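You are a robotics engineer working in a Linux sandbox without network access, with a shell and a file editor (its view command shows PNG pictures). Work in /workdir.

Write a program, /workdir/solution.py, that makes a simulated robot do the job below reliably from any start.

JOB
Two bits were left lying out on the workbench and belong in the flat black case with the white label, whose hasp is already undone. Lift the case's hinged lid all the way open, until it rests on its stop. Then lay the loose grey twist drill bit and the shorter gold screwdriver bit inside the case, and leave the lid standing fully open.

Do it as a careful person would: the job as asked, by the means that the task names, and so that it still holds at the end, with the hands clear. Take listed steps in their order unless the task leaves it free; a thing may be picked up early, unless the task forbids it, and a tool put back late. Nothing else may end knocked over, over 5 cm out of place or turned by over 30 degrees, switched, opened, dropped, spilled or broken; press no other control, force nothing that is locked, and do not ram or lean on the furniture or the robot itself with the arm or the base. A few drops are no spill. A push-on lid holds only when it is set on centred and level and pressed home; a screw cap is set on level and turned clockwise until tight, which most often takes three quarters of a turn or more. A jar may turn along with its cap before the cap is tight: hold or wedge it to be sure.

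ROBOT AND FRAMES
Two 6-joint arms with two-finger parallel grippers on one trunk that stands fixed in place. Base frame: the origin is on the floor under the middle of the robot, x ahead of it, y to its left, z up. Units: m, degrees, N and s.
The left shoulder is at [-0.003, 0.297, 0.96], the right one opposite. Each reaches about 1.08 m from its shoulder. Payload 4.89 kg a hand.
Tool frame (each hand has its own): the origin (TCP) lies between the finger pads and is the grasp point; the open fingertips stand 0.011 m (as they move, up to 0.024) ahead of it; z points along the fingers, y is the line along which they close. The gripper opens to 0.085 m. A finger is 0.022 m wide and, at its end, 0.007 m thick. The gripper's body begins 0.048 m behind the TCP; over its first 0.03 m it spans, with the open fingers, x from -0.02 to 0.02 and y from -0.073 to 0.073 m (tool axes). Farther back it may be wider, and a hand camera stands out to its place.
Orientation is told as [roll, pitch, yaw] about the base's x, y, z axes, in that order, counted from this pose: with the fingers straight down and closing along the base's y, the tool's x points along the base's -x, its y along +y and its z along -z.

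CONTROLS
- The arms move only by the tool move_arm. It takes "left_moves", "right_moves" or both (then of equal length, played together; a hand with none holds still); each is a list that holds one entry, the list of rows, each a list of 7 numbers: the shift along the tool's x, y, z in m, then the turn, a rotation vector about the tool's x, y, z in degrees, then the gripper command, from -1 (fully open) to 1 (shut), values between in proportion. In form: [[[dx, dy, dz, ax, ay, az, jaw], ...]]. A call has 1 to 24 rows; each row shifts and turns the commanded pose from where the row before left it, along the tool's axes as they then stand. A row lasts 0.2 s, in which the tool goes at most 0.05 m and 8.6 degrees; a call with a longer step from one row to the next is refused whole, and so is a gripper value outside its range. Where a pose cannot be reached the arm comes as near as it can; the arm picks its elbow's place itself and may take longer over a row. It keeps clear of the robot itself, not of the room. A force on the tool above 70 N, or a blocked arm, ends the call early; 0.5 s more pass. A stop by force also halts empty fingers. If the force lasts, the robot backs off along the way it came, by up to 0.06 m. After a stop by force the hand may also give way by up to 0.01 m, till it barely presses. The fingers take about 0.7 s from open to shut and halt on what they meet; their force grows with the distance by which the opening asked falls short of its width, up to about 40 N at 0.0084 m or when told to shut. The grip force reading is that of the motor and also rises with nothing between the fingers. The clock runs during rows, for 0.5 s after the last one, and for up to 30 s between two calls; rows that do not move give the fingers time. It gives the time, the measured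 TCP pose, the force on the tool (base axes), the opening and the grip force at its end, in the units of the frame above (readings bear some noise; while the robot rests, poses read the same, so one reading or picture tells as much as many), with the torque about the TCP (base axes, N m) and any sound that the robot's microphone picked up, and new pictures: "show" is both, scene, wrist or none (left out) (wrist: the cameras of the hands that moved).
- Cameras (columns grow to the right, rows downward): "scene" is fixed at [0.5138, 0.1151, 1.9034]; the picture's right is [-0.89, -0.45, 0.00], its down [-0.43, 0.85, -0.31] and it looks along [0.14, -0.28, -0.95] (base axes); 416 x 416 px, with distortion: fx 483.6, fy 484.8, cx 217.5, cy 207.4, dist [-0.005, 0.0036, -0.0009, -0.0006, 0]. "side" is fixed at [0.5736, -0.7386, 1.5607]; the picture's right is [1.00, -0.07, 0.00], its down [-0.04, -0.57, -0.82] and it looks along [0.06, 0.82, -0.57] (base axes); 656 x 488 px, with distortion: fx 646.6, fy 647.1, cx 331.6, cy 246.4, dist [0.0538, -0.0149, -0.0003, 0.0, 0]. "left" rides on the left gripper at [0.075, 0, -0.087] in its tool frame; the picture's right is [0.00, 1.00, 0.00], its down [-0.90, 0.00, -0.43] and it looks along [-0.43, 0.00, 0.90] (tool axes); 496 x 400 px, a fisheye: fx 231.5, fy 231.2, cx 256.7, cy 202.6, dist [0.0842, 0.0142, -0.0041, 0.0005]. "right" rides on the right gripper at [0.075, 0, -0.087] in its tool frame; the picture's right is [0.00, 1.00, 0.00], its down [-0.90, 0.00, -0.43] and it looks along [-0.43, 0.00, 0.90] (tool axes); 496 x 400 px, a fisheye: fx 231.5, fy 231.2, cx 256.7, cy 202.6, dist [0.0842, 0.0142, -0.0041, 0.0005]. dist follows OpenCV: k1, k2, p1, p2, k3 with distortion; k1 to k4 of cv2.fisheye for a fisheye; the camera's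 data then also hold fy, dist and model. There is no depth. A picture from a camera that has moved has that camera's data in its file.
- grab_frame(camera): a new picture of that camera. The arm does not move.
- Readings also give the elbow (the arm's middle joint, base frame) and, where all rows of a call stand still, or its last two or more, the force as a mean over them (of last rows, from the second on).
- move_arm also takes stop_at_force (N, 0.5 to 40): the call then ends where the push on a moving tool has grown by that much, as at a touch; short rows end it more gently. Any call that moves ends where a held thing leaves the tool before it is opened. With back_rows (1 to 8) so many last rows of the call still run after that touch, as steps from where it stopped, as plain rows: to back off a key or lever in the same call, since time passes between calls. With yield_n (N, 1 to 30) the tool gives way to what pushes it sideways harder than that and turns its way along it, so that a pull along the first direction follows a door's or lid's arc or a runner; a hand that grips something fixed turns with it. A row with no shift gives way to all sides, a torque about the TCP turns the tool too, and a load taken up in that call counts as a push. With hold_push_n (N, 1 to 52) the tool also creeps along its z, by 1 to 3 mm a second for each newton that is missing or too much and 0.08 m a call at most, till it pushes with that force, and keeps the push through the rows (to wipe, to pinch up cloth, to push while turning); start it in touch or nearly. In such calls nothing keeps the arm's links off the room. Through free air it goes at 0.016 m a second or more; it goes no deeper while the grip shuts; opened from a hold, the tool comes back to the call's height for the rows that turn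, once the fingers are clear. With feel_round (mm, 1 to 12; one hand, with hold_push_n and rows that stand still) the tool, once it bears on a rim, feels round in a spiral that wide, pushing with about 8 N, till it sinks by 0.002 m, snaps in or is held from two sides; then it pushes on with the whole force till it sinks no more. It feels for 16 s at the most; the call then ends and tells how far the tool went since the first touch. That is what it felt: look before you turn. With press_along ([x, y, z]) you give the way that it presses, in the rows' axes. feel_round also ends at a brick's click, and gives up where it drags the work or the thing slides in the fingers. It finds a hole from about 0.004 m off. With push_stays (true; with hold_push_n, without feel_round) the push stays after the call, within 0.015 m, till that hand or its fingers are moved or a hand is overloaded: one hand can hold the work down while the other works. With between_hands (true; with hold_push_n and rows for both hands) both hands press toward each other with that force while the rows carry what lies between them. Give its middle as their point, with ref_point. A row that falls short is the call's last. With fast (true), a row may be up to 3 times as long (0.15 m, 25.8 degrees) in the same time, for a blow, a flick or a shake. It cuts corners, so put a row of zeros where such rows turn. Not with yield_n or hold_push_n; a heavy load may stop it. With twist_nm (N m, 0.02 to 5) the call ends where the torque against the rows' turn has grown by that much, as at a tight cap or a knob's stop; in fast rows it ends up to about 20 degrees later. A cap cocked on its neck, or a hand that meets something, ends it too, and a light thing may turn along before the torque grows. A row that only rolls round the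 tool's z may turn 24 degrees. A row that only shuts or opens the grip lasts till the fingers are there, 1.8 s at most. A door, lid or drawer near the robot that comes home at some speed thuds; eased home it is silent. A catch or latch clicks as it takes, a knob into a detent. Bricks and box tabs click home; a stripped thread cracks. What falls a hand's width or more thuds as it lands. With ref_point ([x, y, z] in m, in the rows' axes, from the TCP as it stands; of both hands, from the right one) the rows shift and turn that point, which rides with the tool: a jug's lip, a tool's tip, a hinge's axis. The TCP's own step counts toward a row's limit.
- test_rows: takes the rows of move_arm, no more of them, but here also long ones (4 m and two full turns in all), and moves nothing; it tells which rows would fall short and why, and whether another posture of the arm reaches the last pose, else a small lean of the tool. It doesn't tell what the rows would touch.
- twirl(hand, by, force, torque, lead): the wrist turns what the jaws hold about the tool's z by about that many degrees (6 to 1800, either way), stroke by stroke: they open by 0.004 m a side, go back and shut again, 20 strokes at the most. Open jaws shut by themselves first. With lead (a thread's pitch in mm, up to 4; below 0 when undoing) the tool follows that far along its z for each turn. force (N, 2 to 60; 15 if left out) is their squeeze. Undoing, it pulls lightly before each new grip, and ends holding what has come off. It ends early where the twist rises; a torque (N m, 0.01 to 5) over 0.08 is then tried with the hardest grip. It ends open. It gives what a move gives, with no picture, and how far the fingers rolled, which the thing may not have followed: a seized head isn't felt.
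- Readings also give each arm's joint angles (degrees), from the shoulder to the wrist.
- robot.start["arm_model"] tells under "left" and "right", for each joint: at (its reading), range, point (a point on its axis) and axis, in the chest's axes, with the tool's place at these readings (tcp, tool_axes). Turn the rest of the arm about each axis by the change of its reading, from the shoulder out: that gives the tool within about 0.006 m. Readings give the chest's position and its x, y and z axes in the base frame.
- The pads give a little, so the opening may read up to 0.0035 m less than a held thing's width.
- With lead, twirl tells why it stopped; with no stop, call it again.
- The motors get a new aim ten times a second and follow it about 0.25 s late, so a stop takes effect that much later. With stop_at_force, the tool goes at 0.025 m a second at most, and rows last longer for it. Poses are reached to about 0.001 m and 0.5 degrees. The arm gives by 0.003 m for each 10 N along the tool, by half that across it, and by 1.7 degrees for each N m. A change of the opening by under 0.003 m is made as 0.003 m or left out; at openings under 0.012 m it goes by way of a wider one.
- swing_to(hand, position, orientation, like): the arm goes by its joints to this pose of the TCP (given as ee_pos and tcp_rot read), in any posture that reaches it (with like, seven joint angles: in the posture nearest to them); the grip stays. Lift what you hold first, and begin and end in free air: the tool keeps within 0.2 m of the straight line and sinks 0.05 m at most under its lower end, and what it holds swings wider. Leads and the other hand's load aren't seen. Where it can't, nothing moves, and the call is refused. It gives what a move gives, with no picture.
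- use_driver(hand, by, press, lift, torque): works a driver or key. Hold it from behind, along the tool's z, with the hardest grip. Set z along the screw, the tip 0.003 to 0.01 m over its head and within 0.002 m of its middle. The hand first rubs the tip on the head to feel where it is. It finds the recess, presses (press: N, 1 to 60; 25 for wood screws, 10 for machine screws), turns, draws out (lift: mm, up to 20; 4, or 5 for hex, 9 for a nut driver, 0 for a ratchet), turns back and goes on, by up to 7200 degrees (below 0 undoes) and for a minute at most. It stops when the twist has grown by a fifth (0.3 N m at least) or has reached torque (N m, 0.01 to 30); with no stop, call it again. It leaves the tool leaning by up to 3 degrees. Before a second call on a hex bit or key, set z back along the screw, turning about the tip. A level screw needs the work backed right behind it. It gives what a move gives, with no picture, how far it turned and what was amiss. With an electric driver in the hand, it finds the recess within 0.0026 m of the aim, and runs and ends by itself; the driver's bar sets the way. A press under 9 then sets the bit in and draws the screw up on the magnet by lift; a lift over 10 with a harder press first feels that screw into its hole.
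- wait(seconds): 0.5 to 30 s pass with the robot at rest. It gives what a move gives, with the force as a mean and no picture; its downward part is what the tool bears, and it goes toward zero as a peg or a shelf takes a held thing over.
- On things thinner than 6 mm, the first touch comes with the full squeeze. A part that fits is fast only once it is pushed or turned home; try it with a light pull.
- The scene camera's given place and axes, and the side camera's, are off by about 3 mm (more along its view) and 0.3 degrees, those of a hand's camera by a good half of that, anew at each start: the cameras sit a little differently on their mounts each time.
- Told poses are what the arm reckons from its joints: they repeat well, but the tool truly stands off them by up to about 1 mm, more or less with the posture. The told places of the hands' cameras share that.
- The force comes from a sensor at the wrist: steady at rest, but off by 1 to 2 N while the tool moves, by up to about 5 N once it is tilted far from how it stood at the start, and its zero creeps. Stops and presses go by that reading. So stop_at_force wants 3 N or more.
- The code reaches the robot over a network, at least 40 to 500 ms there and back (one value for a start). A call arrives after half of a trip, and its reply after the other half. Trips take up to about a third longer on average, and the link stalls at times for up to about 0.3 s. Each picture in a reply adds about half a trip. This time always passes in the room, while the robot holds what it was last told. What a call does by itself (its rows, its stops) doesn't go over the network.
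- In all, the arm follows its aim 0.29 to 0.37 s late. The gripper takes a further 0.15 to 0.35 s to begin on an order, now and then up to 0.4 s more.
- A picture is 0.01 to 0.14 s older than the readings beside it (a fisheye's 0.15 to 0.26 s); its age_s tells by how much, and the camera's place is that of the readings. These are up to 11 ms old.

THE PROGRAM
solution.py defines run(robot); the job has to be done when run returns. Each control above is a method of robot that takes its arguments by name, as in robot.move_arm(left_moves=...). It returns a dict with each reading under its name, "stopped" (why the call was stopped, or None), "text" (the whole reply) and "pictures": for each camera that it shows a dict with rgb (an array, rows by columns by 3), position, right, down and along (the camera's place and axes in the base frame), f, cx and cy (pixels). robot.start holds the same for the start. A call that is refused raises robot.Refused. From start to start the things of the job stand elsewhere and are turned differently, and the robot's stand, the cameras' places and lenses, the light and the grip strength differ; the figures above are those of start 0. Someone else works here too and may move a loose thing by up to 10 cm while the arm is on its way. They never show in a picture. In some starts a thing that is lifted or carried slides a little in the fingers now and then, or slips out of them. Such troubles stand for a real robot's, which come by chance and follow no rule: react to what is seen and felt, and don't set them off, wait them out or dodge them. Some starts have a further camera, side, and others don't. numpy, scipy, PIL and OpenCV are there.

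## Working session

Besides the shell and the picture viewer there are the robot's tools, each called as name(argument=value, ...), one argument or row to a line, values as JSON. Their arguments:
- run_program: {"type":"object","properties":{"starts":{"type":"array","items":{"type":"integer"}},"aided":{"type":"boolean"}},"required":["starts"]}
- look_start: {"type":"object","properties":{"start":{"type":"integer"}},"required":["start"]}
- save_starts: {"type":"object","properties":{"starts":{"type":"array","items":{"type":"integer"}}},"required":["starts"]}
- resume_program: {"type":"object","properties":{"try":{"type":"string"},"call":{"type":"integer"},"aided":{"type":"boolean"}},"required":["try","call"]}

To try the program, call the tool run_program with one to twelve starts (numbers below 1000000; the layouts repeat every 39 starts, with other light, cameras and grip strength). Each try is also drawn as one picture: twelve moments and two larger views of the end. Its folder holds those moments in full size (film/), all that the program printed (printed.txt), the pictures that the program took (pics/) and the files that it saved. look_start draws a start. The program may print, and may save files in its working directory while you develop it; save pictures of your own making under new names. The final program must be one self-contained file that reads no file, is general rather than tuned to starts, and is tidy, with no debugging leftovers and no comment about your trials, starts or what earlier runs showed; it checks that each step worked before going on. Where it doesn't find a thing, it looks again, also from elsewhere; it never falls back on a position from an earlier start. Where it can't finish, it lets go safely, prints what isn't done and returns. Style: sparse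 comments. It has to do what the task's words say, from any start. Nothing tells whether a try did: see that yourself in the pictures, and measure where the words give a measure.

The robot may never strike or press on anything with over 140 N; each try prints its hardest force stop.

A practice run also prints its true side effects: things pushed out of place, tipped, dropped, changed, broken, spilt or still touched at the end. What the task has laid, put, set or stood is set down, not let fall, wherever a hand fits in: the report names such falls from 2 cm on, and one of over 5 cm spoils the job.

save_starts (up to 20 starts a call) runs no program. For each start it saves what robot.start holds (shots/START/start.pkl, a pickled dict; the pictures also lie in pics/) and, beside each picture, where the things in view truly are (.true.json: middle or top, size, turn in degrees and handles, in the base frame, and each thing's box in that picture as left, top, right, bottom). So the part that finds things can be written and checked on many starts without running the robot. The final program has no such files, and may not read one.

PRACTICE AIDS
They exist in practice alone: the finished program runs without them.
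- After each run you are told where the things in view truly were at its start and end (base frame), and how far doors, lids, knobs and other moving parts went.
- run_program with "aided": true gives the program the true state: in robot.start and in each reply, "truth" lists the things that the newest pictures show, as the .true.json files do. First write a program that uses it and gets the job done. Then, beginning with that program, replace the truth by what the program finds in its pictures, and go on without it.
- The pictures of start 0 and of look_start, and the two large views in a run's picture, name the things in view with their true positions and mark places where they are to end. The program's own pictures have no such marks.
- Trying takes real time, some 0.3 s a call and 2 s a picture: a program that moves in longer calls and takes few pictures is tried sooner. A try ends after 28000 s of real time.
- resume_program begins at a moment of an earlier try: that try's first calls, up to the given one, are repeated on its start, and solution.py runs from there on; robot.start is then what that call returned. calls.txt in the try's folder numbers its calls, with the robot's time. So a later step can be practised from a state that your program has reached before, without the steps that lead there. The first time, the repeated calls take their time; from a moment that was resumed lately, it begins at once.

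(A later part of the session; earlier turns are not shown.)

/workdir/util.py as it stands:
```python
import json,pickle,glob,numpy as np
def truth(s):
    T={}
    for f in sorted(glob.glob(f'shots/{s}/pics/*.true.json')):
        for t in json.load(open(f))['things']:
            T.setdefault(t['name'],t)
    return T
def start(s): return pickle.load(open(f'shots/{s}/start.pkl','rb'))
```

```bash
cd /workdir; python3 -c "
from util import *
names=set()
for s in range(35,40):
    T=truth(s); print(s,T)
for s in range(40):
    T=truth(s); d=start(s);names|=set(T)
    l=T.get('drill bit case lid')
    g=lambda n:(T[n]['centre'],T[n]['yaw'],T[n]['tilt']) if n in T else None
    if l: print(s,l['centre'],l['handles'],l['pivot'],l['axis'],l['now'],l['shut_open'],'stud',g('long treated stud'),'tape',g('insulating tape roll'))
print(names)
for s in range(40):
    d=start(s); print(s,d['left_ee_pos'],d['right_ee_pos'],d['chest position'],{k:(v['position'].round(2).tolist(),v['rgb'].shape[:2],v['f'],v['model']) for k,v in d['pictures'].items() if k in('scene','side','right')})
"
```

```text
35 {'drill bit case lid': {'name': 'drill bit case lid', 'centre': [0.755, 0.004, 0.945], 'handles': [[0.779, -0.085, 0.945]], 'moves': 'turns', 'axis': [-0.93, 0.37, 0.0], 'pivot': [0.779, 0.065, 0.938], 'now': 0.2, 'shut_open': [0.0, 110.0], 'box': [176, 255, 249, 320]}, 'drill bit': {'name': 'drill bit', 'centre': [0.559, -0.097, 0.904], 'size': [0.075, 0.008, 0.008], 'yaw': -79.0, 'tilt': 0, 'foot_top_z': [0.9, 0.908], 'box': [153, 214, 180, 222]}, 'driver bit': {'name': 'driver bit', 'centre': [0.585, 0.092, 0.902], 'size': [0.052, 0.006, 0.006], 'yaw': 110.0, 'tilt': 0, 'foot_top_z': [0.899, 0.905], 'box': [234, 225, 256, 232]}, 'long treated stud': {'name': 'long treated stud', 'centre':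 [0.604, 0.325, 1.101], 'size': [2.428, 0.089, 0.038], 'yaw': -1.0, 'tilt': 64, 'foot_top_z': [0.0, 2.202], 'box': [282, 55, 446, 457]}, 'insulating tape roll': {'name': 'insulating tape roll', 'centre': [0.625, -0.155, 0.909], 'size': [0.064, 0.064, 0.019], 'yaw': 0.0, 'tilt': 0, 'foot_top_z': [0.9, 0.919], 'box': [136, 228, 159, 250]}, 'exterior wood glue bottle': {'name': 'exterior wood glue bottle', 'centre': [0.722, -0.305, 1.01], 'size': [0.064, 0.064, 0.22], 'yaw': -50.0, 'tilt': 0, 'foot_top_z': [0.9, 1.12], 'box': [77, 254, 125, 300]}}
36 {'drill bit case lid': {'name': 'drill bit case lid', 'centre': [0.805, 0.004, 0.945], 'handles': [[0.829, -0.085, 0.945]], 'moves': 'turns', 'axis': [-0.93, 0.37, 0.0], 'pivot': [0.829, 0.065, 0.938], 'now': 0.2, 'shut_open': [0.0, 110.0], 'box': [157, 268, 211, 327]}, 'drill bit': {'name': 'drill bit', 'centre': [0.599, -0.059, 0.904], 'size': [0.075, 0.008, 0.008], 'yaw': 126.0, 'tilt': 0, 'foot_top_z': [0.9, 0.908], 'box': [128, 211, 149, 230]}, 'drill bit case': {'name': 'drill bit case', 'top': [0.805, 0.005, 0.905], 'size': [0.186, 0.116], 'yaw': -22.0}, 'driver bit': {'name': 'driver bit', 'centre': [0.66, 0.061, 0.903], 'size': [0.052, 0.006, 0.006], 'yaw': 90.0, 'tilt': 2, 'foot_top_z': [0.899, 0.907], 'box': [180, 242, 202, 246]}, 'long treated stud': {'name': 'long treated stud', 'centre': [0.654, 0.325, 1.101], 'size': [2.428, 0.089, 0.038], 'yaw': -1.0, 'tilt': 64, 'foot_top_z': [0.0, 2.202], 'box': [271, 53, 355, 368]}, 'exterior wood glue bottle': {'name': 'exterior wood glue bottle', 'centre': [0.772, -0.305, 1.01], 'size': [0.064, 0.064, 0.22], 'yaw': -50.0, 'tilt': 0, 'foot_top_z': [0.9, 1.12], 'box': [22, 253, 100, 344]}, 'insulating tape roll': {'name': 'insulating tape roll', 'centre': [0.675, -0.155, 0.909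], 'size': [0.064, 0.064, 0.019], 'yaw': 0.0, 'tilt': 0, 'foot_top_z': [0.9, 0.919], 'box': [98, 233, 125, 260]}, 'maple offcut': {'name': 'maple offcut', 'centre': [0.755, -0.21, 0.906], 'size': [0.04, 0.016, 0.012], 'yaw': -30.0, 'tilt': 0, 'foot_top_z': [0.9, 0.912], 'box': [100, 261, 109, 275]}, 'drill bit case hasp': {'name': 'drill bit case hasp', 'centre': [0.773, -0.074, 0.946], 'handles': [[0.769, -0.084, 0.95]], 'moves': 'turns', 'axis': [-0.93, 0.37, 0.0], 'pivot': [0.78, -0.058, 0.947], 'now': 80.0, 'shut_open': [0.0, 80.0]}, 'paper shop towel': {'name': 'paper shop towel', 'centre': [0.779, -0.424, 0.91], 'corners': [[0.806, -0.371, 0.901], [0.715, -0.395, 0.913], [0.753, -0.473, 0.904], [0.851, -0.448, 0.907]], 'top_z': 0.924, 'own_corners': [[0.749, -0.471, 0.92], [0.851, -0.448, 0.907], [0.806, -0.371, 0.901], [0.715, -0.395, 0.913]], 'lies_open': 0.61, 'box': [36, 250, 66, 283]}}
37 {'drill bit case lid': {'name': 'drill bit case lid', 'centre': [0.805, 0.054, 0.945], 'handles': [[0.829, -0.035, 0.945]], 'moves': 'turns', 'axis': [-0.93, 0.37, 0.0], 'pivot': [0.829, 0.115, 0.938], 'now': 0.2, 'shut_open': [0.0, 110.0], 'box': [160, 242, 224, 318]}, 'drill bit': {'name': 'drill bit', 'centre': [0.609, -0.025, 0.904], 'size': [0.075, 0.008, 0.008], 'yaw': 10.0, 'tilt': 0, 'foot_top_z': [0.9, 0.908], 'box': [126, 176, 143, 210]}, 'drill bit case': {'name': 'drill bit case', 'top': [0.805, 0.055, 0.905], 'size': [0.186, 0.116], 'yaw': -22.0}, 'driver bit': {'name': 'driver bit', 'centre': [0.638, 0.138, 0.902], 'size': [0.052, 0.006, 0.006], 'yaw': -18.0, 'tilt': 0, 'foot_top_z': [0.899, 0.905], 'box': [211, 194, 220, 218]}, 'long treated stud': {'name': 'long treated stud', 'centre': [0.654, 0.375, 1.101], 'size': [2.428, 0.089, 0.038], 'yaw': -1.0, 'tilt':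 64, 'foot_top_z': [0.0, 2.202], 'box': [275, 34, 442, 458]}, 'spray gun cup': {'name': 'spray gun cup', 'centre': [0.773, 0.302, 0.952], 'size': [0.139, 0.098, 0.105], 'yaw': -30.0, 'tilt': 0, 'foot_top_z': [0.899, 1.004], 'box': [273, 241, 328, 296]}, 'pine offcut': {'name': 'pine offcut', 'centre': [0.76, 0.205, 0.916], 'size': [0.05, 0.025, 0.035], 'yaw': -20.0, 'tilt': 0, 'foot_top_z': [0.899, 0.934], 'box': [240, 246, 260, 275]}, 'insulating tape roll': {'name': 'insulating tape roll', 'centre': [0.675, -0.105, 0.909], 'size': [0.064, 0.064, 0.019], 'yaw': 0.0, 'tilt': 0, 'foot_top_z': [0.9, 0.919], 'box': [93, 208, 124, 238]}, 'exterior wood glue bottle': {'name': 'exterior wood glue bottle', 'centre': [0.772, -0.255, 1.01], 'size': [0.064, 0.064, 0.22], 'yaw': -50.0, 'tilt': 0, 'foot_top_z': [0.9, 1.12], 'box': [4, 236, 95, 337]}, 'drill bit case hasp': {'name': 'drill bit case hasp', 'centre': [0.773, -0.024, 0.946], 'handles': [[0.769, -0.034, 0.95]], 'moves': 'turns', 'axis': [-0.93, 0.37, 0.0], 'pivot': [0.78, -0.008, 0.947], 'now': 80.0, 'shut_open': [0.0, 80.0]}}
38 {'drill bit case lid': {'name': 'drill bit case lid', 'centre': [0.805, 0.004, 0.945], 'handles': [[0.829, -0.085, 0.945]], 'moves': 'turns', 'axis': [-0.93, 0.37, 0.0], 'pivot': [0.829, 0.065, 0.938], 'now': 0.2, 'shut_open': [0.0, 110.0], 'box': [110, 241, 177, 317]}, 'drill bit': {'name': 'drill bit', 'centre': [0.66, -0.08, 0.904], 'size': [0.075, 0.008, 0.008], 'yaw': 90.0, 'tilt': 0, 'foot_top_z': [0.9, 0.908], 'box': [90, 218, 119, 223]}, 'drill bit case': {'name': 'drill bit case', 'top': [0.805, 0.005, 0.905], 'size': [0.186, 0.116], 'yaw': -22.0}, 'driver bit': {'name': 'driver bit', 'centre': [0.655, 0.132, 0.902], 'size': [0.052, 0.006, 0.006], 'yaw': -54.0, 'tilt': 0, 'foot_top_z':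 [0.899, 0.905], 'box': [181, 212, 200, 226]}, 'long treated stud': {'name': 'long treated stud', 'centre': [0.654, 0.325, 1.101], 'size': [2.428, 0.089, 0.038], 'yaw': -1.0, 'tilt': 64, 'foot_top_z': [0.0, 2.202], 'box': [260, 39, 343, 373]}, 'spray gun cup': {'name': 'spray gun cup', 'centre': [0.773, 0.252, 0.952], 'size': [0.139, 0.098, 0.105], 'yaw': -30.0, 'tilt': 0, 'foot_top_z': [0.899, 1.004], 'box': [227, 246, 264, 298]}, 'pine offcut': {'name': 'pine offcut', 'centre': [0.76, 0.155, 0.916], 'size': [0.05, 0.025, 0.035], 'yaw': -20.0, 'tilt': 0, 'foot_top_z': [0.899, 0.934], 'box': [196, 249, 215, 277]}}
39 {'drill bit case lid': {'name': 'drill bit case lid', 'centre': [0.805, -0.046, 0.945], 'handles': [[0.829, -0.135, 0.945]], 'moves': 'turns', 'axis': [-0.93, 0.37, 0.0], 'pivot': [0.829, 0.015, 0.938], 'now': 0.2, 'shut_open': [0.0, 110.0], 'box': [162, 276, 233, 336]}, 'drill bit': {'name': 'drill bit', 'centre': [0.66, -0.13, 0.904], 'size': [0.075, 0.008, 0.008], 'yaw': 90.0, 'tilt': 0, 'foot_top_z': [0.9, 0.908]}, 'drill bit case': {'name': 'drill bit case', 'top': [0.805, -0.045, 0.905], 'size': [0.186, 0.116], 'yaw': -22.0}, 'driver bit': {'name': 'driver bit', 'centre': [0.647, 0.021, 0.903], 'size': [0.052, 0.006, 0.006], 'yaw': -115.0, 'tilt': 1, 'foot_top_z': [0.899, 0.906], 'box': [208, 250, 229, 259]}, 'long treated stud': {'name': 'long treated stud', 'centre': [0.654, 0.275, 1.101], 'size': [2.428, 0.089, 0.038], 'yaw': -1.0, 'tilt': 64, 'foot_top_z': [0.0, 2.202], 'box': [278, 63, 394, 404]}}
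0 [0.805, -0.046, 0.945] [[0.829, -0.135, 0.945]] [0.829, 0.015, 0.938] [-0.93, 0.37, 0.0] 0.2 [0.0, 110.0] stud ([0.654, 0.275, 1.101], -1.0, 64) tape ([0.675, -0.205, 0.909], 0.0, 0)
1 [0.805, 0.004, 0.945] [[0.829, -0.085, 0.945]] [0.829, 0.065, 0.938] [-0.93, 0.37, 0.0] 0.2 [0.0, 110.0] stud ([0.654, 0.325, 1.101], -1.0, 64) tape ([0.675, -0.155, 0.909], 0.0, 0)
2 [0.855, -0.046, 0.945] [[0.879, -0.135, 0.945]] [0.879, 0.015, 0.938] [-0.93, 0.37, 0.0] 0.2 [0.0, 110.0] stud ([0.704, 0.275, 1.101], -1.0, 64) tape ([0.725, -0.205, 0.909], 0.0, 0)
3 [0.855, -0.046, 0.945] [[0.879, -0.135, 0.945]] [0.879, 0.015, 0.938] [-0.93, 0.37, 0.0] 0.2 [0.0, 110.0] stud ([0.704, 0.275, 1.101], -1.0, 64) tape ([0.725, -0.205, 0.909], 0.0, 0)
4 [0.805, -0.046, 0.945] [[0.829, -0.135, 0.945]] [0.829, 0.015, 0.938] [-0.93, 0.37, 0.0] 0.2 [0.0, 110.0] stud ([0.654, 0.275, 1.101], -1.0, 64) tape ([0.675, -0.205, 0.909], 0.0, 0)
5 [0.755, 0.004, 0.945] [[0.779, -0.085, 0.945]] [0.779, 0.065, 0.938] [-0.93, 0.37, 0.0] 0.2 [0.0, 110.0] stud ([0.604, 0.325, 1.101], -1.0, 64) tape ([0.625, -0.155, 0.909], 0.0, 0)
6 [0.755, 0.054, 0.945] [[0.779, -0.035, 0.945]] [0.779, 0.115, 0.938] [-0.93, 0.37, 0.0] 0.2 [0.0, 110.0] stud ([0.604, 0.375, 1.101], -1.0, 64) tape ([0.625, -0.105, 0.909], 0.0, 0)
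7 [0.805, 0.054, 0.945] [[0.829, -0.035, 0.945]] [0.829, 0.115, 0.938] [-0.93, 0.37, 0.0] 0.2 [0.0, 110.0] stud ([0.654, 0.375, 1.101], -1.0, 64) tape None
8 [0.855, -0.046, 0.945] [[0.879, -0.135, 0.945]] [0.879, 0.015, 0.938] [-0.93, 0.37, 0.0] 0.2 [0.0, 110.0] stud ([0.704, 0.275, 1.101], -1.0, 64) tape None
9 [0.755, 0.004, 0.945] [[0.779, -0.085, 0.945]] [0.779, 0.065, 0.938] [-0.93, 0.37, 0.0] 0.2 [0.0, 110.0] stud ([0.604, 0.325, 1.101], -1.0, 64) tape ([0.625, -0.155, 0.909], 0.0, 0)
10 [0.855, -0.046, 0.945] [[0.879, -0.135, 0.945]] [0.879, 0.015, 0.938] [-0.93, 0.37, 0.0] 0.2 [0.0, 110.0] stud ([0.704, 0.275, 1.101], -1.0, 64) tape ([0.725, -0.205, 0.909], 0.0, 0)
11 [0.805, 0.004, 0.945] [[0.829, -0.085, 0.945]] [0.829, 0.065, 0.938] [-0.93, 0.37, 0.0] 0.2 [0.0, 110.0] stud ([0.654, 0.325, 1.101], -1.0, 64) tape ([0.675, -0.155, 0.909], 0.0, 0)
12 [0.805, 0.004, 0.945] [[0.829, -0.085, 0.945]] [0.829, 0.065, 0.938] [-0.93, 0.37, 0.0] 0.2 [0.0, 110.0] stud ([0.654, 0.325, 1.101], -1.0, 64) tape ([0.675, -0.155, 0.909], 0.0, 0)
13 [0.755, 0.004, 0.945] [[0.779, -0.085, 0.945]] [0.779, 0.065, 0.938] [-0.93, 0.37, 0.0] 0.2 [0.0, 110.0] stud ([0.604, 0.325, 1.101], -1.0, 64) tape ([0.625, -0.155, 0.909], 0.0, 0)
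14 [0.755, 0.004, 0.945] [[0.779, -0.085, 0.945]] [0.779, 0.065, 0.938] [-0.93, 0.37, 0.0] 0.2 [0.0, 110.0] stud ([0.604, 0.325, 1.101], -1.0, 64) tape ([0.625, -0.155, 0.909], 0.0, 0)
15 [0.805, 0.004, 0.945] [[0.829, -0.085, 0.945]] [0.829, 0.065, 0.938] [-0.93, 0.37, 0.0] 0.2 [0.0, 110.0] stud ([0.654, 0.325, 1.101], -1.0, 64) tape ([0.675, -0.155, 0.909], 0.0, 0)
16 [0.805, -0.046, 0.945] [[0.829, -0.135, 0.945]] [0.829, 0.015, 0.938] [-0.93, 0.37, 0.0] 0.2 [0.0, 110.0] stud ([0.654, 0.275, 1.101], -1.0, 64) tape None
17 [0.755, 0.004, 0.945] [[0.779, -0.085, 0.945]] [0.779, 0.065, 0.938] [-0.93, 0.37, 0.0] 0.2 [0.0, 110.0] stud ([0.604, 0.325, 1.101], -1.0, 64) tape ([0.625, -0.155, 0.909], 0.0, 0)
18 [0.805, 0.004, 0.945] [[0.829, -0.085, 0.945]] [0.829, 0.065, 0.938] [-0.93, 0.37, 0.0] 0.2 [0.0, 110.0] stud ([0.654, 0.325, 1.101], -1.0, 64) tape None
19 [0.805, 0.004, 0.945] [[0.829, -0.085, 0.945]] [0.829, 0.065, 0.938] [-0.93, 0.37, 0.0] 0.2 [0.0, 110.0] stud ([0.654, 0.325, 1.101], -1.0, 64) tape ([0.675, -0.155, 0.909], 0.0, 0)
20 [0.805, 0.054, 0.945] [[0.829, -0.035, 0.945]] [0.829, 0.115, 0.938] [-0.93, 0.37, 0.0] 0.2 [0.0, 110.0] stud ([0.654, 0.375, 1.101], -1.0, 64) tape ([0.675, -0.105, 0.909], 0.0, 0)
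21 [0.855, -0.046, 0.945] [[0.879, -0.135, 0.945]] [0.879, 0.015, 0.938] [-0.93, 0.37, 0.0] 0.2 [0.0, 110.0] stud ([0.704, 0.275, 1.101], -1.0, 64) tape None
22 [0.755, 0.004, 0.945] [[0.779, -0.085, 0.945]] [0.779, 0.065, 0.938] [-0.93, 0.37, 0.0] 0.2 [0.0, 110.0] stud ([0.604, 0.325, 1.101], -1.0, 64) tape None
23 [0.805, 0.054, 0.945] [[0.829, -0.035, 0.945]] [0.829, 0.115, 0.938] [-0.93, 0.37, 0.0] 0.2 [0.0, 110.0] stud ([0.654, 0.375, 1.101], -1.0, 64) tape ([0.675, -0.105, 0.909], 0.0, 0)
24 [0.755, 0.004, 0.945] [[0.779, -0.085, 0.945]] [0.779, 0.065, 0.938] [-0.93, 0.37, 0.0] 0.2 [0.0, 110.0] stud ([0.604, 0.325, 1.101], -1.0, 64) tape ([0.625, -0.155, 0.909], 0.0, 0)
25 [0.805, 0.054, 0.945] [[0.829, -0.035, 0.945]] [0.829, 0.115, 0.938] [-0.93, 0.37, 0.0] 0.2 [0.0, 110.0] stud ([0.654, 0.375, 1.101], -1.0, 64) tape ([0.675, -0.105, 0.909], 0.0, 0)
26 [0.805, -0.046, 0.945] [[0.829, -0.135, 0.945]] [0.829, 0.015, 0.938] [-0.93, 0.37, 0.0] 0.2 [0.0, 110.0] stud ([0.654, 0.275, 1.101], -1.0, 64) tape ([0.675, -0.205, 0.909], 0.0, 0)
27 [0.755, 0.004, 0.945] [[0.779, -0.085, 0.945]] [0.779, 0.065, 0.938] [-0.93, 0.37, 0.0] 0.2 [0.0, 110.0] stud ([0.604, 0.325, 1.101], -1.0, 64) tape ([0.625, -0.155, 0.909], 0.0, 0)
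28 [0.805, 0.004, 0.945] [[0.829, -0.085, 0.945]] [0.829, 0.065, 0.938] [-0.93, 0.37, 0.0] 0.2 [0.0, 110.0] stud ([0.654, 0.325, 1.101], -1.0, 64) tape None
29 [0.755, 0.004, 0.945] [[0.779, -0.085, 0.945]] [0.779, 0.065, 0.938] [-0.93, 0.37, 0.0] 0.2 [0.0, 110.0] stud ([0.604, 0.325, 1.101], -1.0, 64) tape None
30 [0.805, 0.054, 0.945] [[0.829, -0.035, 0.945]] [0.829, 0.115, 0.938] [-0.93, 0.37, 0.0] 0.2 [0.0, 110.0] stud ([0.654, 0.375, 1.101], -1.0, 64) tape None
31 [0.805, -0.046, 0.945] [[0.829, -0.135, 0.945]] [0.829, 0.015, 0.938] [-0.93, 0.37, 0.0] 0.2 [0.0, 110.0] stud ([0.654, 0.275, 1.101], -1.0, 64) tape ([0.675, -0.205, 0.909], 0.0, 0)
32 [0.855, -0.046, 0.945] [[0.879, -0.135, 0.945]] [0.879, 0.015, 0.938] [-0.93, 0.37, 0.0] 0.2 [0.0, 110.0] stud ([0.704, 0.275, 1.101], -1.0, 64) tape None
33 [0.805, 0.004, 0.945] [[0.829, -0.085, 0.945]] [0.829, 0.065, 0.938] [-0.93, 0.37, 0.0] 0.2 [0.0, 110.0] stud ([0.654, 0.325, 1.101], -1.0, 64) tape ([0.675, -0.155, 0.909], 0.0, 0)
34 [0.805, 0.004, 0.945] [[0.829, -0.085, 0.945]] [0.829, 0.065, 0.938] [-0.93, 0.37, 0.0] 0.2 [0.0, 110.0] stud ([0.654, 0.325, 1.101], -1.0, 64) tape ([0.675, -0.155, 0.909], 0.0, 0)
35 [0.755, 0.004, 0.945] [[0.779, -0.085, 0.945]] [0.779, 0.065, 0.938] [-0.93, 0.37, 0.0] 0.2 [0.0, 110.0] stud ([0.604, 0.325, 1.101], -1.0, 64) tape ([0.625, -0.155, 0.909], 0.0, 0)
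36 [0.805, 0.004, 0.945] [[0.829, -0.085, 0.945]] [0.829, 0.065, 0.938] [-0.93, 0.37, 0.0] 0.2 [0.0, 110.0] stud ([0.654, 0.325, 1.101], -1.0, 64) tape ([0.675, -0.155, 0.909], 0.0, 0)
37 [0.805, 0.054, 0.945] [[0.829, -0.035, 0.945]] [0.829, 0.115, 0.938] [-0.93, 0.37, 0.0] 0.2 [0.0, 110.0] stud ([0.654, 0.375, 1.101], -1.0, 64) tape ([0.675, -0.105, 0.909], 0.0, 0)
38 [0.805, 0.004, 0.945] [[0.829, -0.085, 0.945]] [0.829, 0.065, 0.938] [-0.93, 0.37, 0.0] 0.2 [0.0, 110.0] stud ([0.654, 0.325, 1.101], -1.0, 64) tape None
39 [0.805, -0.046, 0.945] [[0.829, -0.135, 0.945]] [0.829, 0.015, 0.938] [-0.93, 0.37, 0.0] 0.2 [0.0, 110.0] stud ([0.654, 0.275, 1.101], -1.0, 64) tape None
{'drill bit case hasp', 'exterior wood glue bottle', 'spray gun cup', 'long treated stud', 'drill bit case lid', 'driver bit', 'denim rag', 'pine offcut', 'insulating tape roll', 'drill bit case', 'paper shop towel', 'maple offcut', 'drill bit'}
0 [0.3722, 0.1091, 1.3092] [0.4223, -0.216, 1.2811] [0.0002, -0.0001, 0.96] {'scene': ([0.51, 0.12, 1.9], (416, 416), 483.6, 'radial'), 'right': ([0.35, -0.22, 1.37], (400, 496), 231.5, 'fisheye'), 'side': ([0.57, -0.74, 1.56], (488, 656), 646.6, 'radial')}
1 [0.4456, 0.1622, 1.2217] [0.4193, -0.2213, 1.2475] [-0.0001, 0.0001, 0.9601] {'scene': ([0.56, 0.17, 1.88], (416, 416), 465.8, 'radial'), 'right': ([0.34, -0.22, 1.34], (400, 496), 231.5, 'fisheye'), 'side': ([1.04, -0.46, 1.66], (488, 656), 646.6, 'radial')}
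2 [0.3649, 0.1325, 1.2619] [0.5192, -0.3224, 1.2191] [0.0002, -0.0001, 0.9599] {'scene': ([0.82, 0.06, 1.93], (416, 416), 444.6, 'radial'), 'right': ([0.44, -0.32, 1.31], (400, 496), 231.5, 'fisheye'), 'side': ([0.76, -0.6, 1.79], (488, 656), 646.6, 'radial')}
3 [0.4609, 0.1141, 1.2069] [0.516, -0.2187, 1.2216] [-0.0, 0.0002, 0.9599] {'scene': ([0.95, -0.05, 1.86], (416, 416), 478.6, 'radial'), 'right': ([0.44, -0.22, 1.31], (400, 496), 231.5, 'fisheye'), 'side': ([0.97, 0.52, 1.59], (488, 656), 589.5, 'radial')}
4 [0.376, 0.0949, 1.2735] [0.4313, -0.1968, 1.2397] [0.0, -0.0, 0.96] {'scene': ([0.51, 0.1, 1.88], (416, 416), 495.1, 'radial'), 'right': ([0.36, -0.2, 1.33], (400, 496), 231.5, 'fisheye'), 'side': ([0.94, -0.49, 1.7], (488, 656), 569.5, 'radial')}
5 [0.4384, 0.1809, 1.2521] [0.446, -0.1623, 1.207] [-0.0001, 0.0001, 0.96] {'scene': ([0.63, 0.05, 1.9], (416, 416), 446.0, 'radial'), 'right': ([0.37, -0.16, 1.29], (400, 496), 231.5, 'fisheye'), 'side': ([1.04, 0.77, 1.83], (488, 656), 646.6, 'radial')}
6 [0.4343, 0.1917, 1.2458] [0.4618, -0.1055, 1.1854] [-0.0, 0.0002, 0.9601] {'scene': ([0.68, 0.03, 1.88], (416, 416), 479.7, 'radial'), 'right': ([0.39, -0.11, 1.27], (400, 496), 231.5, 'fisheye'), 'side': ([0.84, 0.65, 1.55], (488, 656), 646.6, 'radial')}
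7 [0.4349, 0.1908, 1.2265] [0.3533, -0.16, 1.3048] [-0.0001, -0.0002, 0.9601] {'scene': ([0.92, 0.14, 1.88], (416, 416), 382.2, 'radial'), 'right': ([0.28, -0.16, 1.39], (400, 496), 231.5, 'fisheye'), 'side': ([0.28, -0.61, 1.53], (488, 656), 646.6, 'radial')}
8 [0.3683, 0.1216, 1.2845] [0.3564, -0.1539, 1.2995] [0.0, -0.0001, 0.9601] {'scene': ([0.83, -0.28, 1.88], (416, 416), 442.3, 'radial'), 'right': ([0.28, -0.15, 1.39], (400, 496), 231.5, 'fisheye'), 'side': ([0.74, -0.98, 1.8], (488, 656), 646.6, 'radial')}
9 [0.4992, 0.2553, 1.2343] [0.4311, -0.198, 1.2614] [-0.0, 0.0002, 0.9602] {'scene': ([0.5, 0.18, 1.86], (416, 416), 512.0, 'radial'), 'right': ([0.36, -0.2, 1.35], (400, 496), 231.5, 'fisheye'), 'side': ([0.9, -0.46, 1.64], (488, 656), 601.9, 'radial')}
10 [0.4467, 0.16, 1.2069] [0.4839, -0.2827, 1.208] [0.0001, -0.0001, 0.96] {'scene': ([0.88, -0.12, 1.89], (416, 416), 397.4, 'radial'), 'right': ([0.41, -0.28, 1.3], (400, 496), 231.5, 'fisheye'), 'side': ([0.75, -0.75, 1.52], (488, 656), 646.6, 'radial')}
11 [0.364, 0.1341, 1.2848] [0.4378, -0.1824, 1.2567] [-0.0001, 0.0, 0.96] {'scene': ([0.68, -0.17, 1.9], (416, 416), 482.4, 'radial'), 'right': ([0.36, -0.18, 1.34], (400, 496), 231.5, 'fisheye'), 'side': ([0.64, -0.9, 1.85], (488, 656), 646.6, 'radial')}
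12 [0.4219, 0.2169, 1.2544] [0.4404, -0.1771, 1.2298] [-0.0001, -0.0, 0.96] {'scene': ([0.36, -0.1, 1.83], (416, 416), 455.9, 'radial'), 'right': ([0.37, -0.18, 1.32], (400, 496), 231.5, 'fisheye'), 'side': ([0.91, -0.38, 1.73], (488, 656), 543.2, 'radial')}
13 [0.3643, 0.1329, 1.3035] [0.4455, -0.1639, 1.2287] [0.0001, 0.0001, 0.9599] {'scene': ([0.71, -0.03, 1.89], (416, 416), 409.1, 'radial'), 'right': ([0.37, -0.16, 1.32], (400, 496), 231.5, 'fisheye'), 'side': ([1.04, 0.5, 1.55], (488, 656), 570.5, 'radial')}
14 [0.3487, 0.1703, 1.2915] [0.435, -0.1896, 1.2289] [0.0, -0.0001, 0.9601] {'scene': ([0.38, 0.09, 1.87], (416, 416), 568.9, 'radial'), 'right': ([0.36, -0.19, 1.32], (400, 496), 231.5, 'fisheye'), 'side': ([0.94, -0.86, 1.81], (488, 656), 646.6, 'radial')}
15 [0.4467, 0.159, 1.2364] [0.4428, -0.17, 1.2159] [-0.0003, -0.0001, 0.96] {'scene': ([0.92, -0.09, 1.85], (416, 416), 490.1, 'radial'), 'right': ([0.37, -0.17, 1.3], (400, 496), 231.5, 'fisheye'), 'side': ([1.29, 0.68, 1.76], (488, 656), 646.6, 'radial')}
16 [0.3672, 0.1263, 1.2934] [0.4051, -0.2468, 1.2859] [-0.0001, -0.0002, 0.9599] {'scene': ([0.68, 0.18, 1.9], (416, 416), 541.8, 'radial'), 'right': ([0.33, -0.25, 1.37], (400, 496), 231.5, 'fisheye'), 'side': ([0.5, -0.57, 1.74], (488, 656), 646.6, 'radial')}
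17 [0.3684, 0.1209, 1.2728] [0.441, -0.1748, 1.2333] [-0.0001, 0.0002, 0.9601] {'scene': ([0.6, -0.12, 1.91], (416, 416), 462.9, 'radial'), 'right': ([0.37, -0.17, 1.32], (400, 496), 231.5, 'fisheye'), 'side': ([0.98, -0.7, 1.97], (488, 656), 646.6, 'radial')}
18 [0.3494, 0.1697, 1.2799] [0.3555, -0.1552, 1.3109] [0.0, 0.0, 0.96] {'scene': ([0.78, -0.12, 1.91], (416, 416), 434.9, 'radial'), 'right': ([0.28, -0.16, 1.4], (400, 496), 231.5, 'fisheye'), 'side': ([0.99, 0.91, 1.77], (488, 656), 646.6, 'radial')}
19 [0.3613, 0.1406, 1.2876] [0.4413, -0.1743, 1.2383] [-0.0, 0.0001, 0.9601] {'scene': ([0.91, -0.0, 1.87], (416, 416), 409.5, 'radial'), 'right': ([0.37, -0.17, 1.33], (400, 496), 231.5, 'fisheye'), 'side': ([0.86, -0.65, 1.56], (488, 656), 646.6, 'radial')}
20 [0.3545, 0.1576, 1.3017] [0.4497, -0.1521, 1.2223] [0.0, 0.0001, 0.96] {'scene': ([0.55, 0.2, 1.9], (416, 416), 500.0, 'radial'), 'right': ([0.37, -0.15, 1.31], (400, 496), 231.5, 'fisheye'), 'side': ([0.86, -0.65, 1.51], (488, 656), 646.6, 'radial')}
21 [0.374, 0.1041, 1.3052] [0.3516, -0.1639, 1.287] [-0.0, 0.0002, 0.9601] {'scene': ([0.6, -0.34, 1.88], (416, 416), 385.8, 'radial'), 'right': ([0.28, -0.16, 1.38], (400, 496), 231.5, 'fisheye'), 'side': ([0.93, -0.96, 1.8], (488, 656), 646.6, 'radial')}
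22 [0.536, 0.2704, 1.221] [0.3517, -0.1645, 1.2992] [-0.0002, 0.0001, 0.9599] {'scene': ([0.58, -0.03, 1.94], (416, 416), 475.5, 'radial'), 'right': ([0.28, -0.16, 1.39], (400, 496), 231.5, 'fisheye'), 'side': ([0.99, -0.5, 1.61], (488, 656), 646.6, 'radial')}
23 [0.4737, 0.2996, 1.2202] [0.4469, -0.1603, 1.2141] [-0.0, 0.0003, 0.96] {'scene': ([0.76, 0.1, 1.89], (416, 416), 410.1, 'radial'), 'right': ([0.37, -0.16, 1.3], (400, 496), 231.5, 'fisheye'), 'side': ([0.83, -0.77, 1.86], (488, 656), 646.6, 'radial')}
24 [0.3445, 0.1765, 1.3066] [0.3721, -0.112, 1.2553] [-0.0, -0.0002, 0.96] {'scene': ([0.65, 0.05, 1.9], (416, 416), 423.0, 'radial'), 'right': ([0.3, -0.11, 1.34], (400, 496), 231.5, 'fisheye'), 'side': ([0.51, -0.73, 1.95], (488, 656), 646.6, 'radial')}
25 [0.4418, 0.1722, 1.2196] [0.4378, -0.1828, 1.2384] [0.0, 0.0, 0.96] {'scene': ([0.76, 0.43, 2.18], (416, 416), 572.9, 'radial'), 'right': ([0.36, -0.18, 1.33], (400, 496), 231.5, 'fisheye'), 'side': ([0.8, -0.64, 1.6], (488, 656), 646.6, 'radial')}
26 [0.4496, 0.1496, 1.2423] [0.4934, -0.2665, 1.2213] [-0.0001, 0.0001, 0.9602] {'scene': ([0.46, -0.21, 1.87], (416, 416), 505.3, 'radial'), 'right': ([0.42, -0.27, 1.31], (400, 496), 231.5, 'fisheye'), 'side': ([0.61, -0.93, 1.86], (488, 656), 646.6, 'radial')}
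27 [0.3617, 0.1379, 1.3063] [0.4538, -0.137, 1.2339] [0.0001, 0.0, 0.9599] {'scene': ([0.74, -0.19, 1.85], (416, 416), 517.9, 'radial'), 'right': ([0.38, -0.14, 1.32], (400, 496), 231.5, 'fisheye'), 'side': ([0.51, -0.83, 1.85], (488, 656), 646.6, 'radial')}
28 [0.3606, 0.1428, 1.2655] [0.3445, -0.1784, 1.3013] [0.0, 0.0, 0.96] {'scene': ([0.77, -0.07, 1.92], (416, 416), 412.8, 'radial'), 'right': ([0.27, -0.18, 1.39], (400, 496), 231.5, 'fisheye'), 'side': ([0.79, -0.87, 1.91], (488, 656), 646.6, 'radial')}
29 [0.4407, 0.1749, 1.2154] [0.3556, -0.1538, 1.3103] [0.0, -0.0, 0.96] {'scene': ([0.64, 0.08, 1.92], (416, 416), 554.2, 'radial'), 'right': ([0.28, -0.15, 1.4], (400, 496), 231.5, 'fisheye'), 'side': ([0.98, -0.55, 1.57], (488, 656), 646.6, 'radial')}
30 [0.3456, 0.1761, 1.3119] [0.3533, -0.1613, 1.3013] [0.0001, 0.0001, 0.9599] {'scene': ([0.75, -0.04, 1.94], (416, 416), 418.3, 'radial'), 'right': ([0.28, -0.16, 1.39], (400, 496), 231.5, 'fisheye'), 'side': ([1.07, -0.57, 2.05], (488, 656), 646.6, 'radial')}
31 [0.4425, 0.1708, 1.2318] [0.4137, -0.2313, 1.2632] [-0.0, 0.0001, 0.9599] {'scene': ([0.69, -0.13, 1.89], (416, 416), 479.4, 'radial'), 'right': ([0.34, -0.23, 1.35], (400, 496), 231.5, 'fisheye'), 'side': ([0.45, -0.68, 1.51], (488, 656), 646.6, 'radial')}
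32 [0.3678, 0.1236, 1.2742] [0.4271, -0.206, 1.2666] [-0.0001, 0.0, 0.9601] {'scene': ([0.85, 0.2, 1.87], (416, 416), 415.0, 'radial'), 'right': ([0.35, -0.21, 1.35], (400, 496), 231.5, 'fisheye'), 'side': ([1.04, -0.48, 1.7], (488, 656), 536.7, 'radial')}
33 [0.3621, 0.1388, 1.2969] [0.4318, -0.1953, 1.2735] [-0.0001, 0.0001, 0.96] {'scene': ([0.82, 0.25, 1.85], (416, 416), 423.4, 'radial'), 'right': ([0.36, -0.2, 1.36], (400, 496), 231.5, 'fisheye'), 'side': ([0.8, -0.61, 1.64], (488, 656), 646.6, 'radial')}
34 [0.4962, 0.2605, 1.2123] [0.4432, -0.1694, 1.2178] [-0.0001, -0.0001, 0.96] {'scene': ([0.71, 0.01, 1.89], (416, 416), 370.6, 'radial'), 'right': ([0.37, -0.17, 1.31], (400, 496), 231.5, 'fisheye'), 'side': ([1.04, -0.51, 1.5], (488, 656), 644.6, 'radial')}
35 [0.3699, 0.1183, 1.2801] [0.4267, -0.2067, 1.2608] [0.0, 0.0, 0.9601] {'scene': ([0.28, -0.05, 1.86], (416, 416), 446.3, 'radial'), 'right': ([0.35, -0.21, 1.35], (400, 496), 231.5, 'fisheye'), 'side': ([0.77, -0.48, 1.76], (488, 656), 646.6, 'radial')}
36 [0.4217, 0.2147, 1.2485] [0.4981, -0.2576, 1.213] [0.0001, -0.0, 0.96] {'scene': ([0.38, -0.01, 1.87], (416, 416), 437.6, 'radial'), 'right': ([0.42, -0.26, 1.3], (400, 496), 231.5, 'fisheye'), 'side': ([0.78, -0.63, 1.62], (488, 656), 646.6, 'radial')}
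37 [0.5165, 0.2171, 1.2129] [0.436, -0.1855, 1.2637] [0.0001, -0.0, 0.96] {'scene': ([0.79, 0.03, 1.9], (416, 416), 497.6, 'radial'), 'right': ([0.36, -0.19, 1.35], (400, 496), 231.5, 'fisheye'), 'side': ([1.03, -0.74, 1.89], (488, 656), 646.6, 'radial')}
38 [0.4914, 0.2694, 1.2302] [0.4245, -0.2115, 1.2792] [0.0001, 0.0, 0.96] {'scene': ([0.79, 0.11, 1.92], (416, 416), 432.3, 'radial'), 'right': ([0.35, -0.21, 1.37], (400, 496), 231.5, 'fisheye'), 'side': ([0.9, 0.68, 1.56], (488, 656), 589.2, 'radial')}
39 [0.3701, 0.1162, 1.2556] [0.3604, -0.1441, 1.2956] [-0.0001, 0.0001, 0.9601] {'scene': ([0.64, 0.28, 1.85], (416, 416), 418.7, 'radial'), 'right': ([0.29, -0.14, 1.38], (400, 496), 231.5, 'fisheye'), 'side': ([0.96, -0.65, 1.5], (488, 656), 646.6, 'radial')}
```

```bash
cd /workdir; mkdir -p v; python3 -c "
from util import *
import cv2
for cam in ['scene','side']:
  for part in range(2):
    ims=[]
    for s in range(part*12,part*12+12):
        d=start(s); im=cv2.resize(d['pictures'][cam]['rgb'][:,:,::-1],(480,440) if cam=='scene' else (560,420)); cv2.putText(im,str(s),(5,25),0,0.9,(0,255,255),2); ims.append(im)
    cv2.imwrite(f'v/{cam}{part}.jpg',np.vstack([np.hstack(ims[i*4:i*4+4]) for i in range(3)]))
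"
```

```text
(no output)
```

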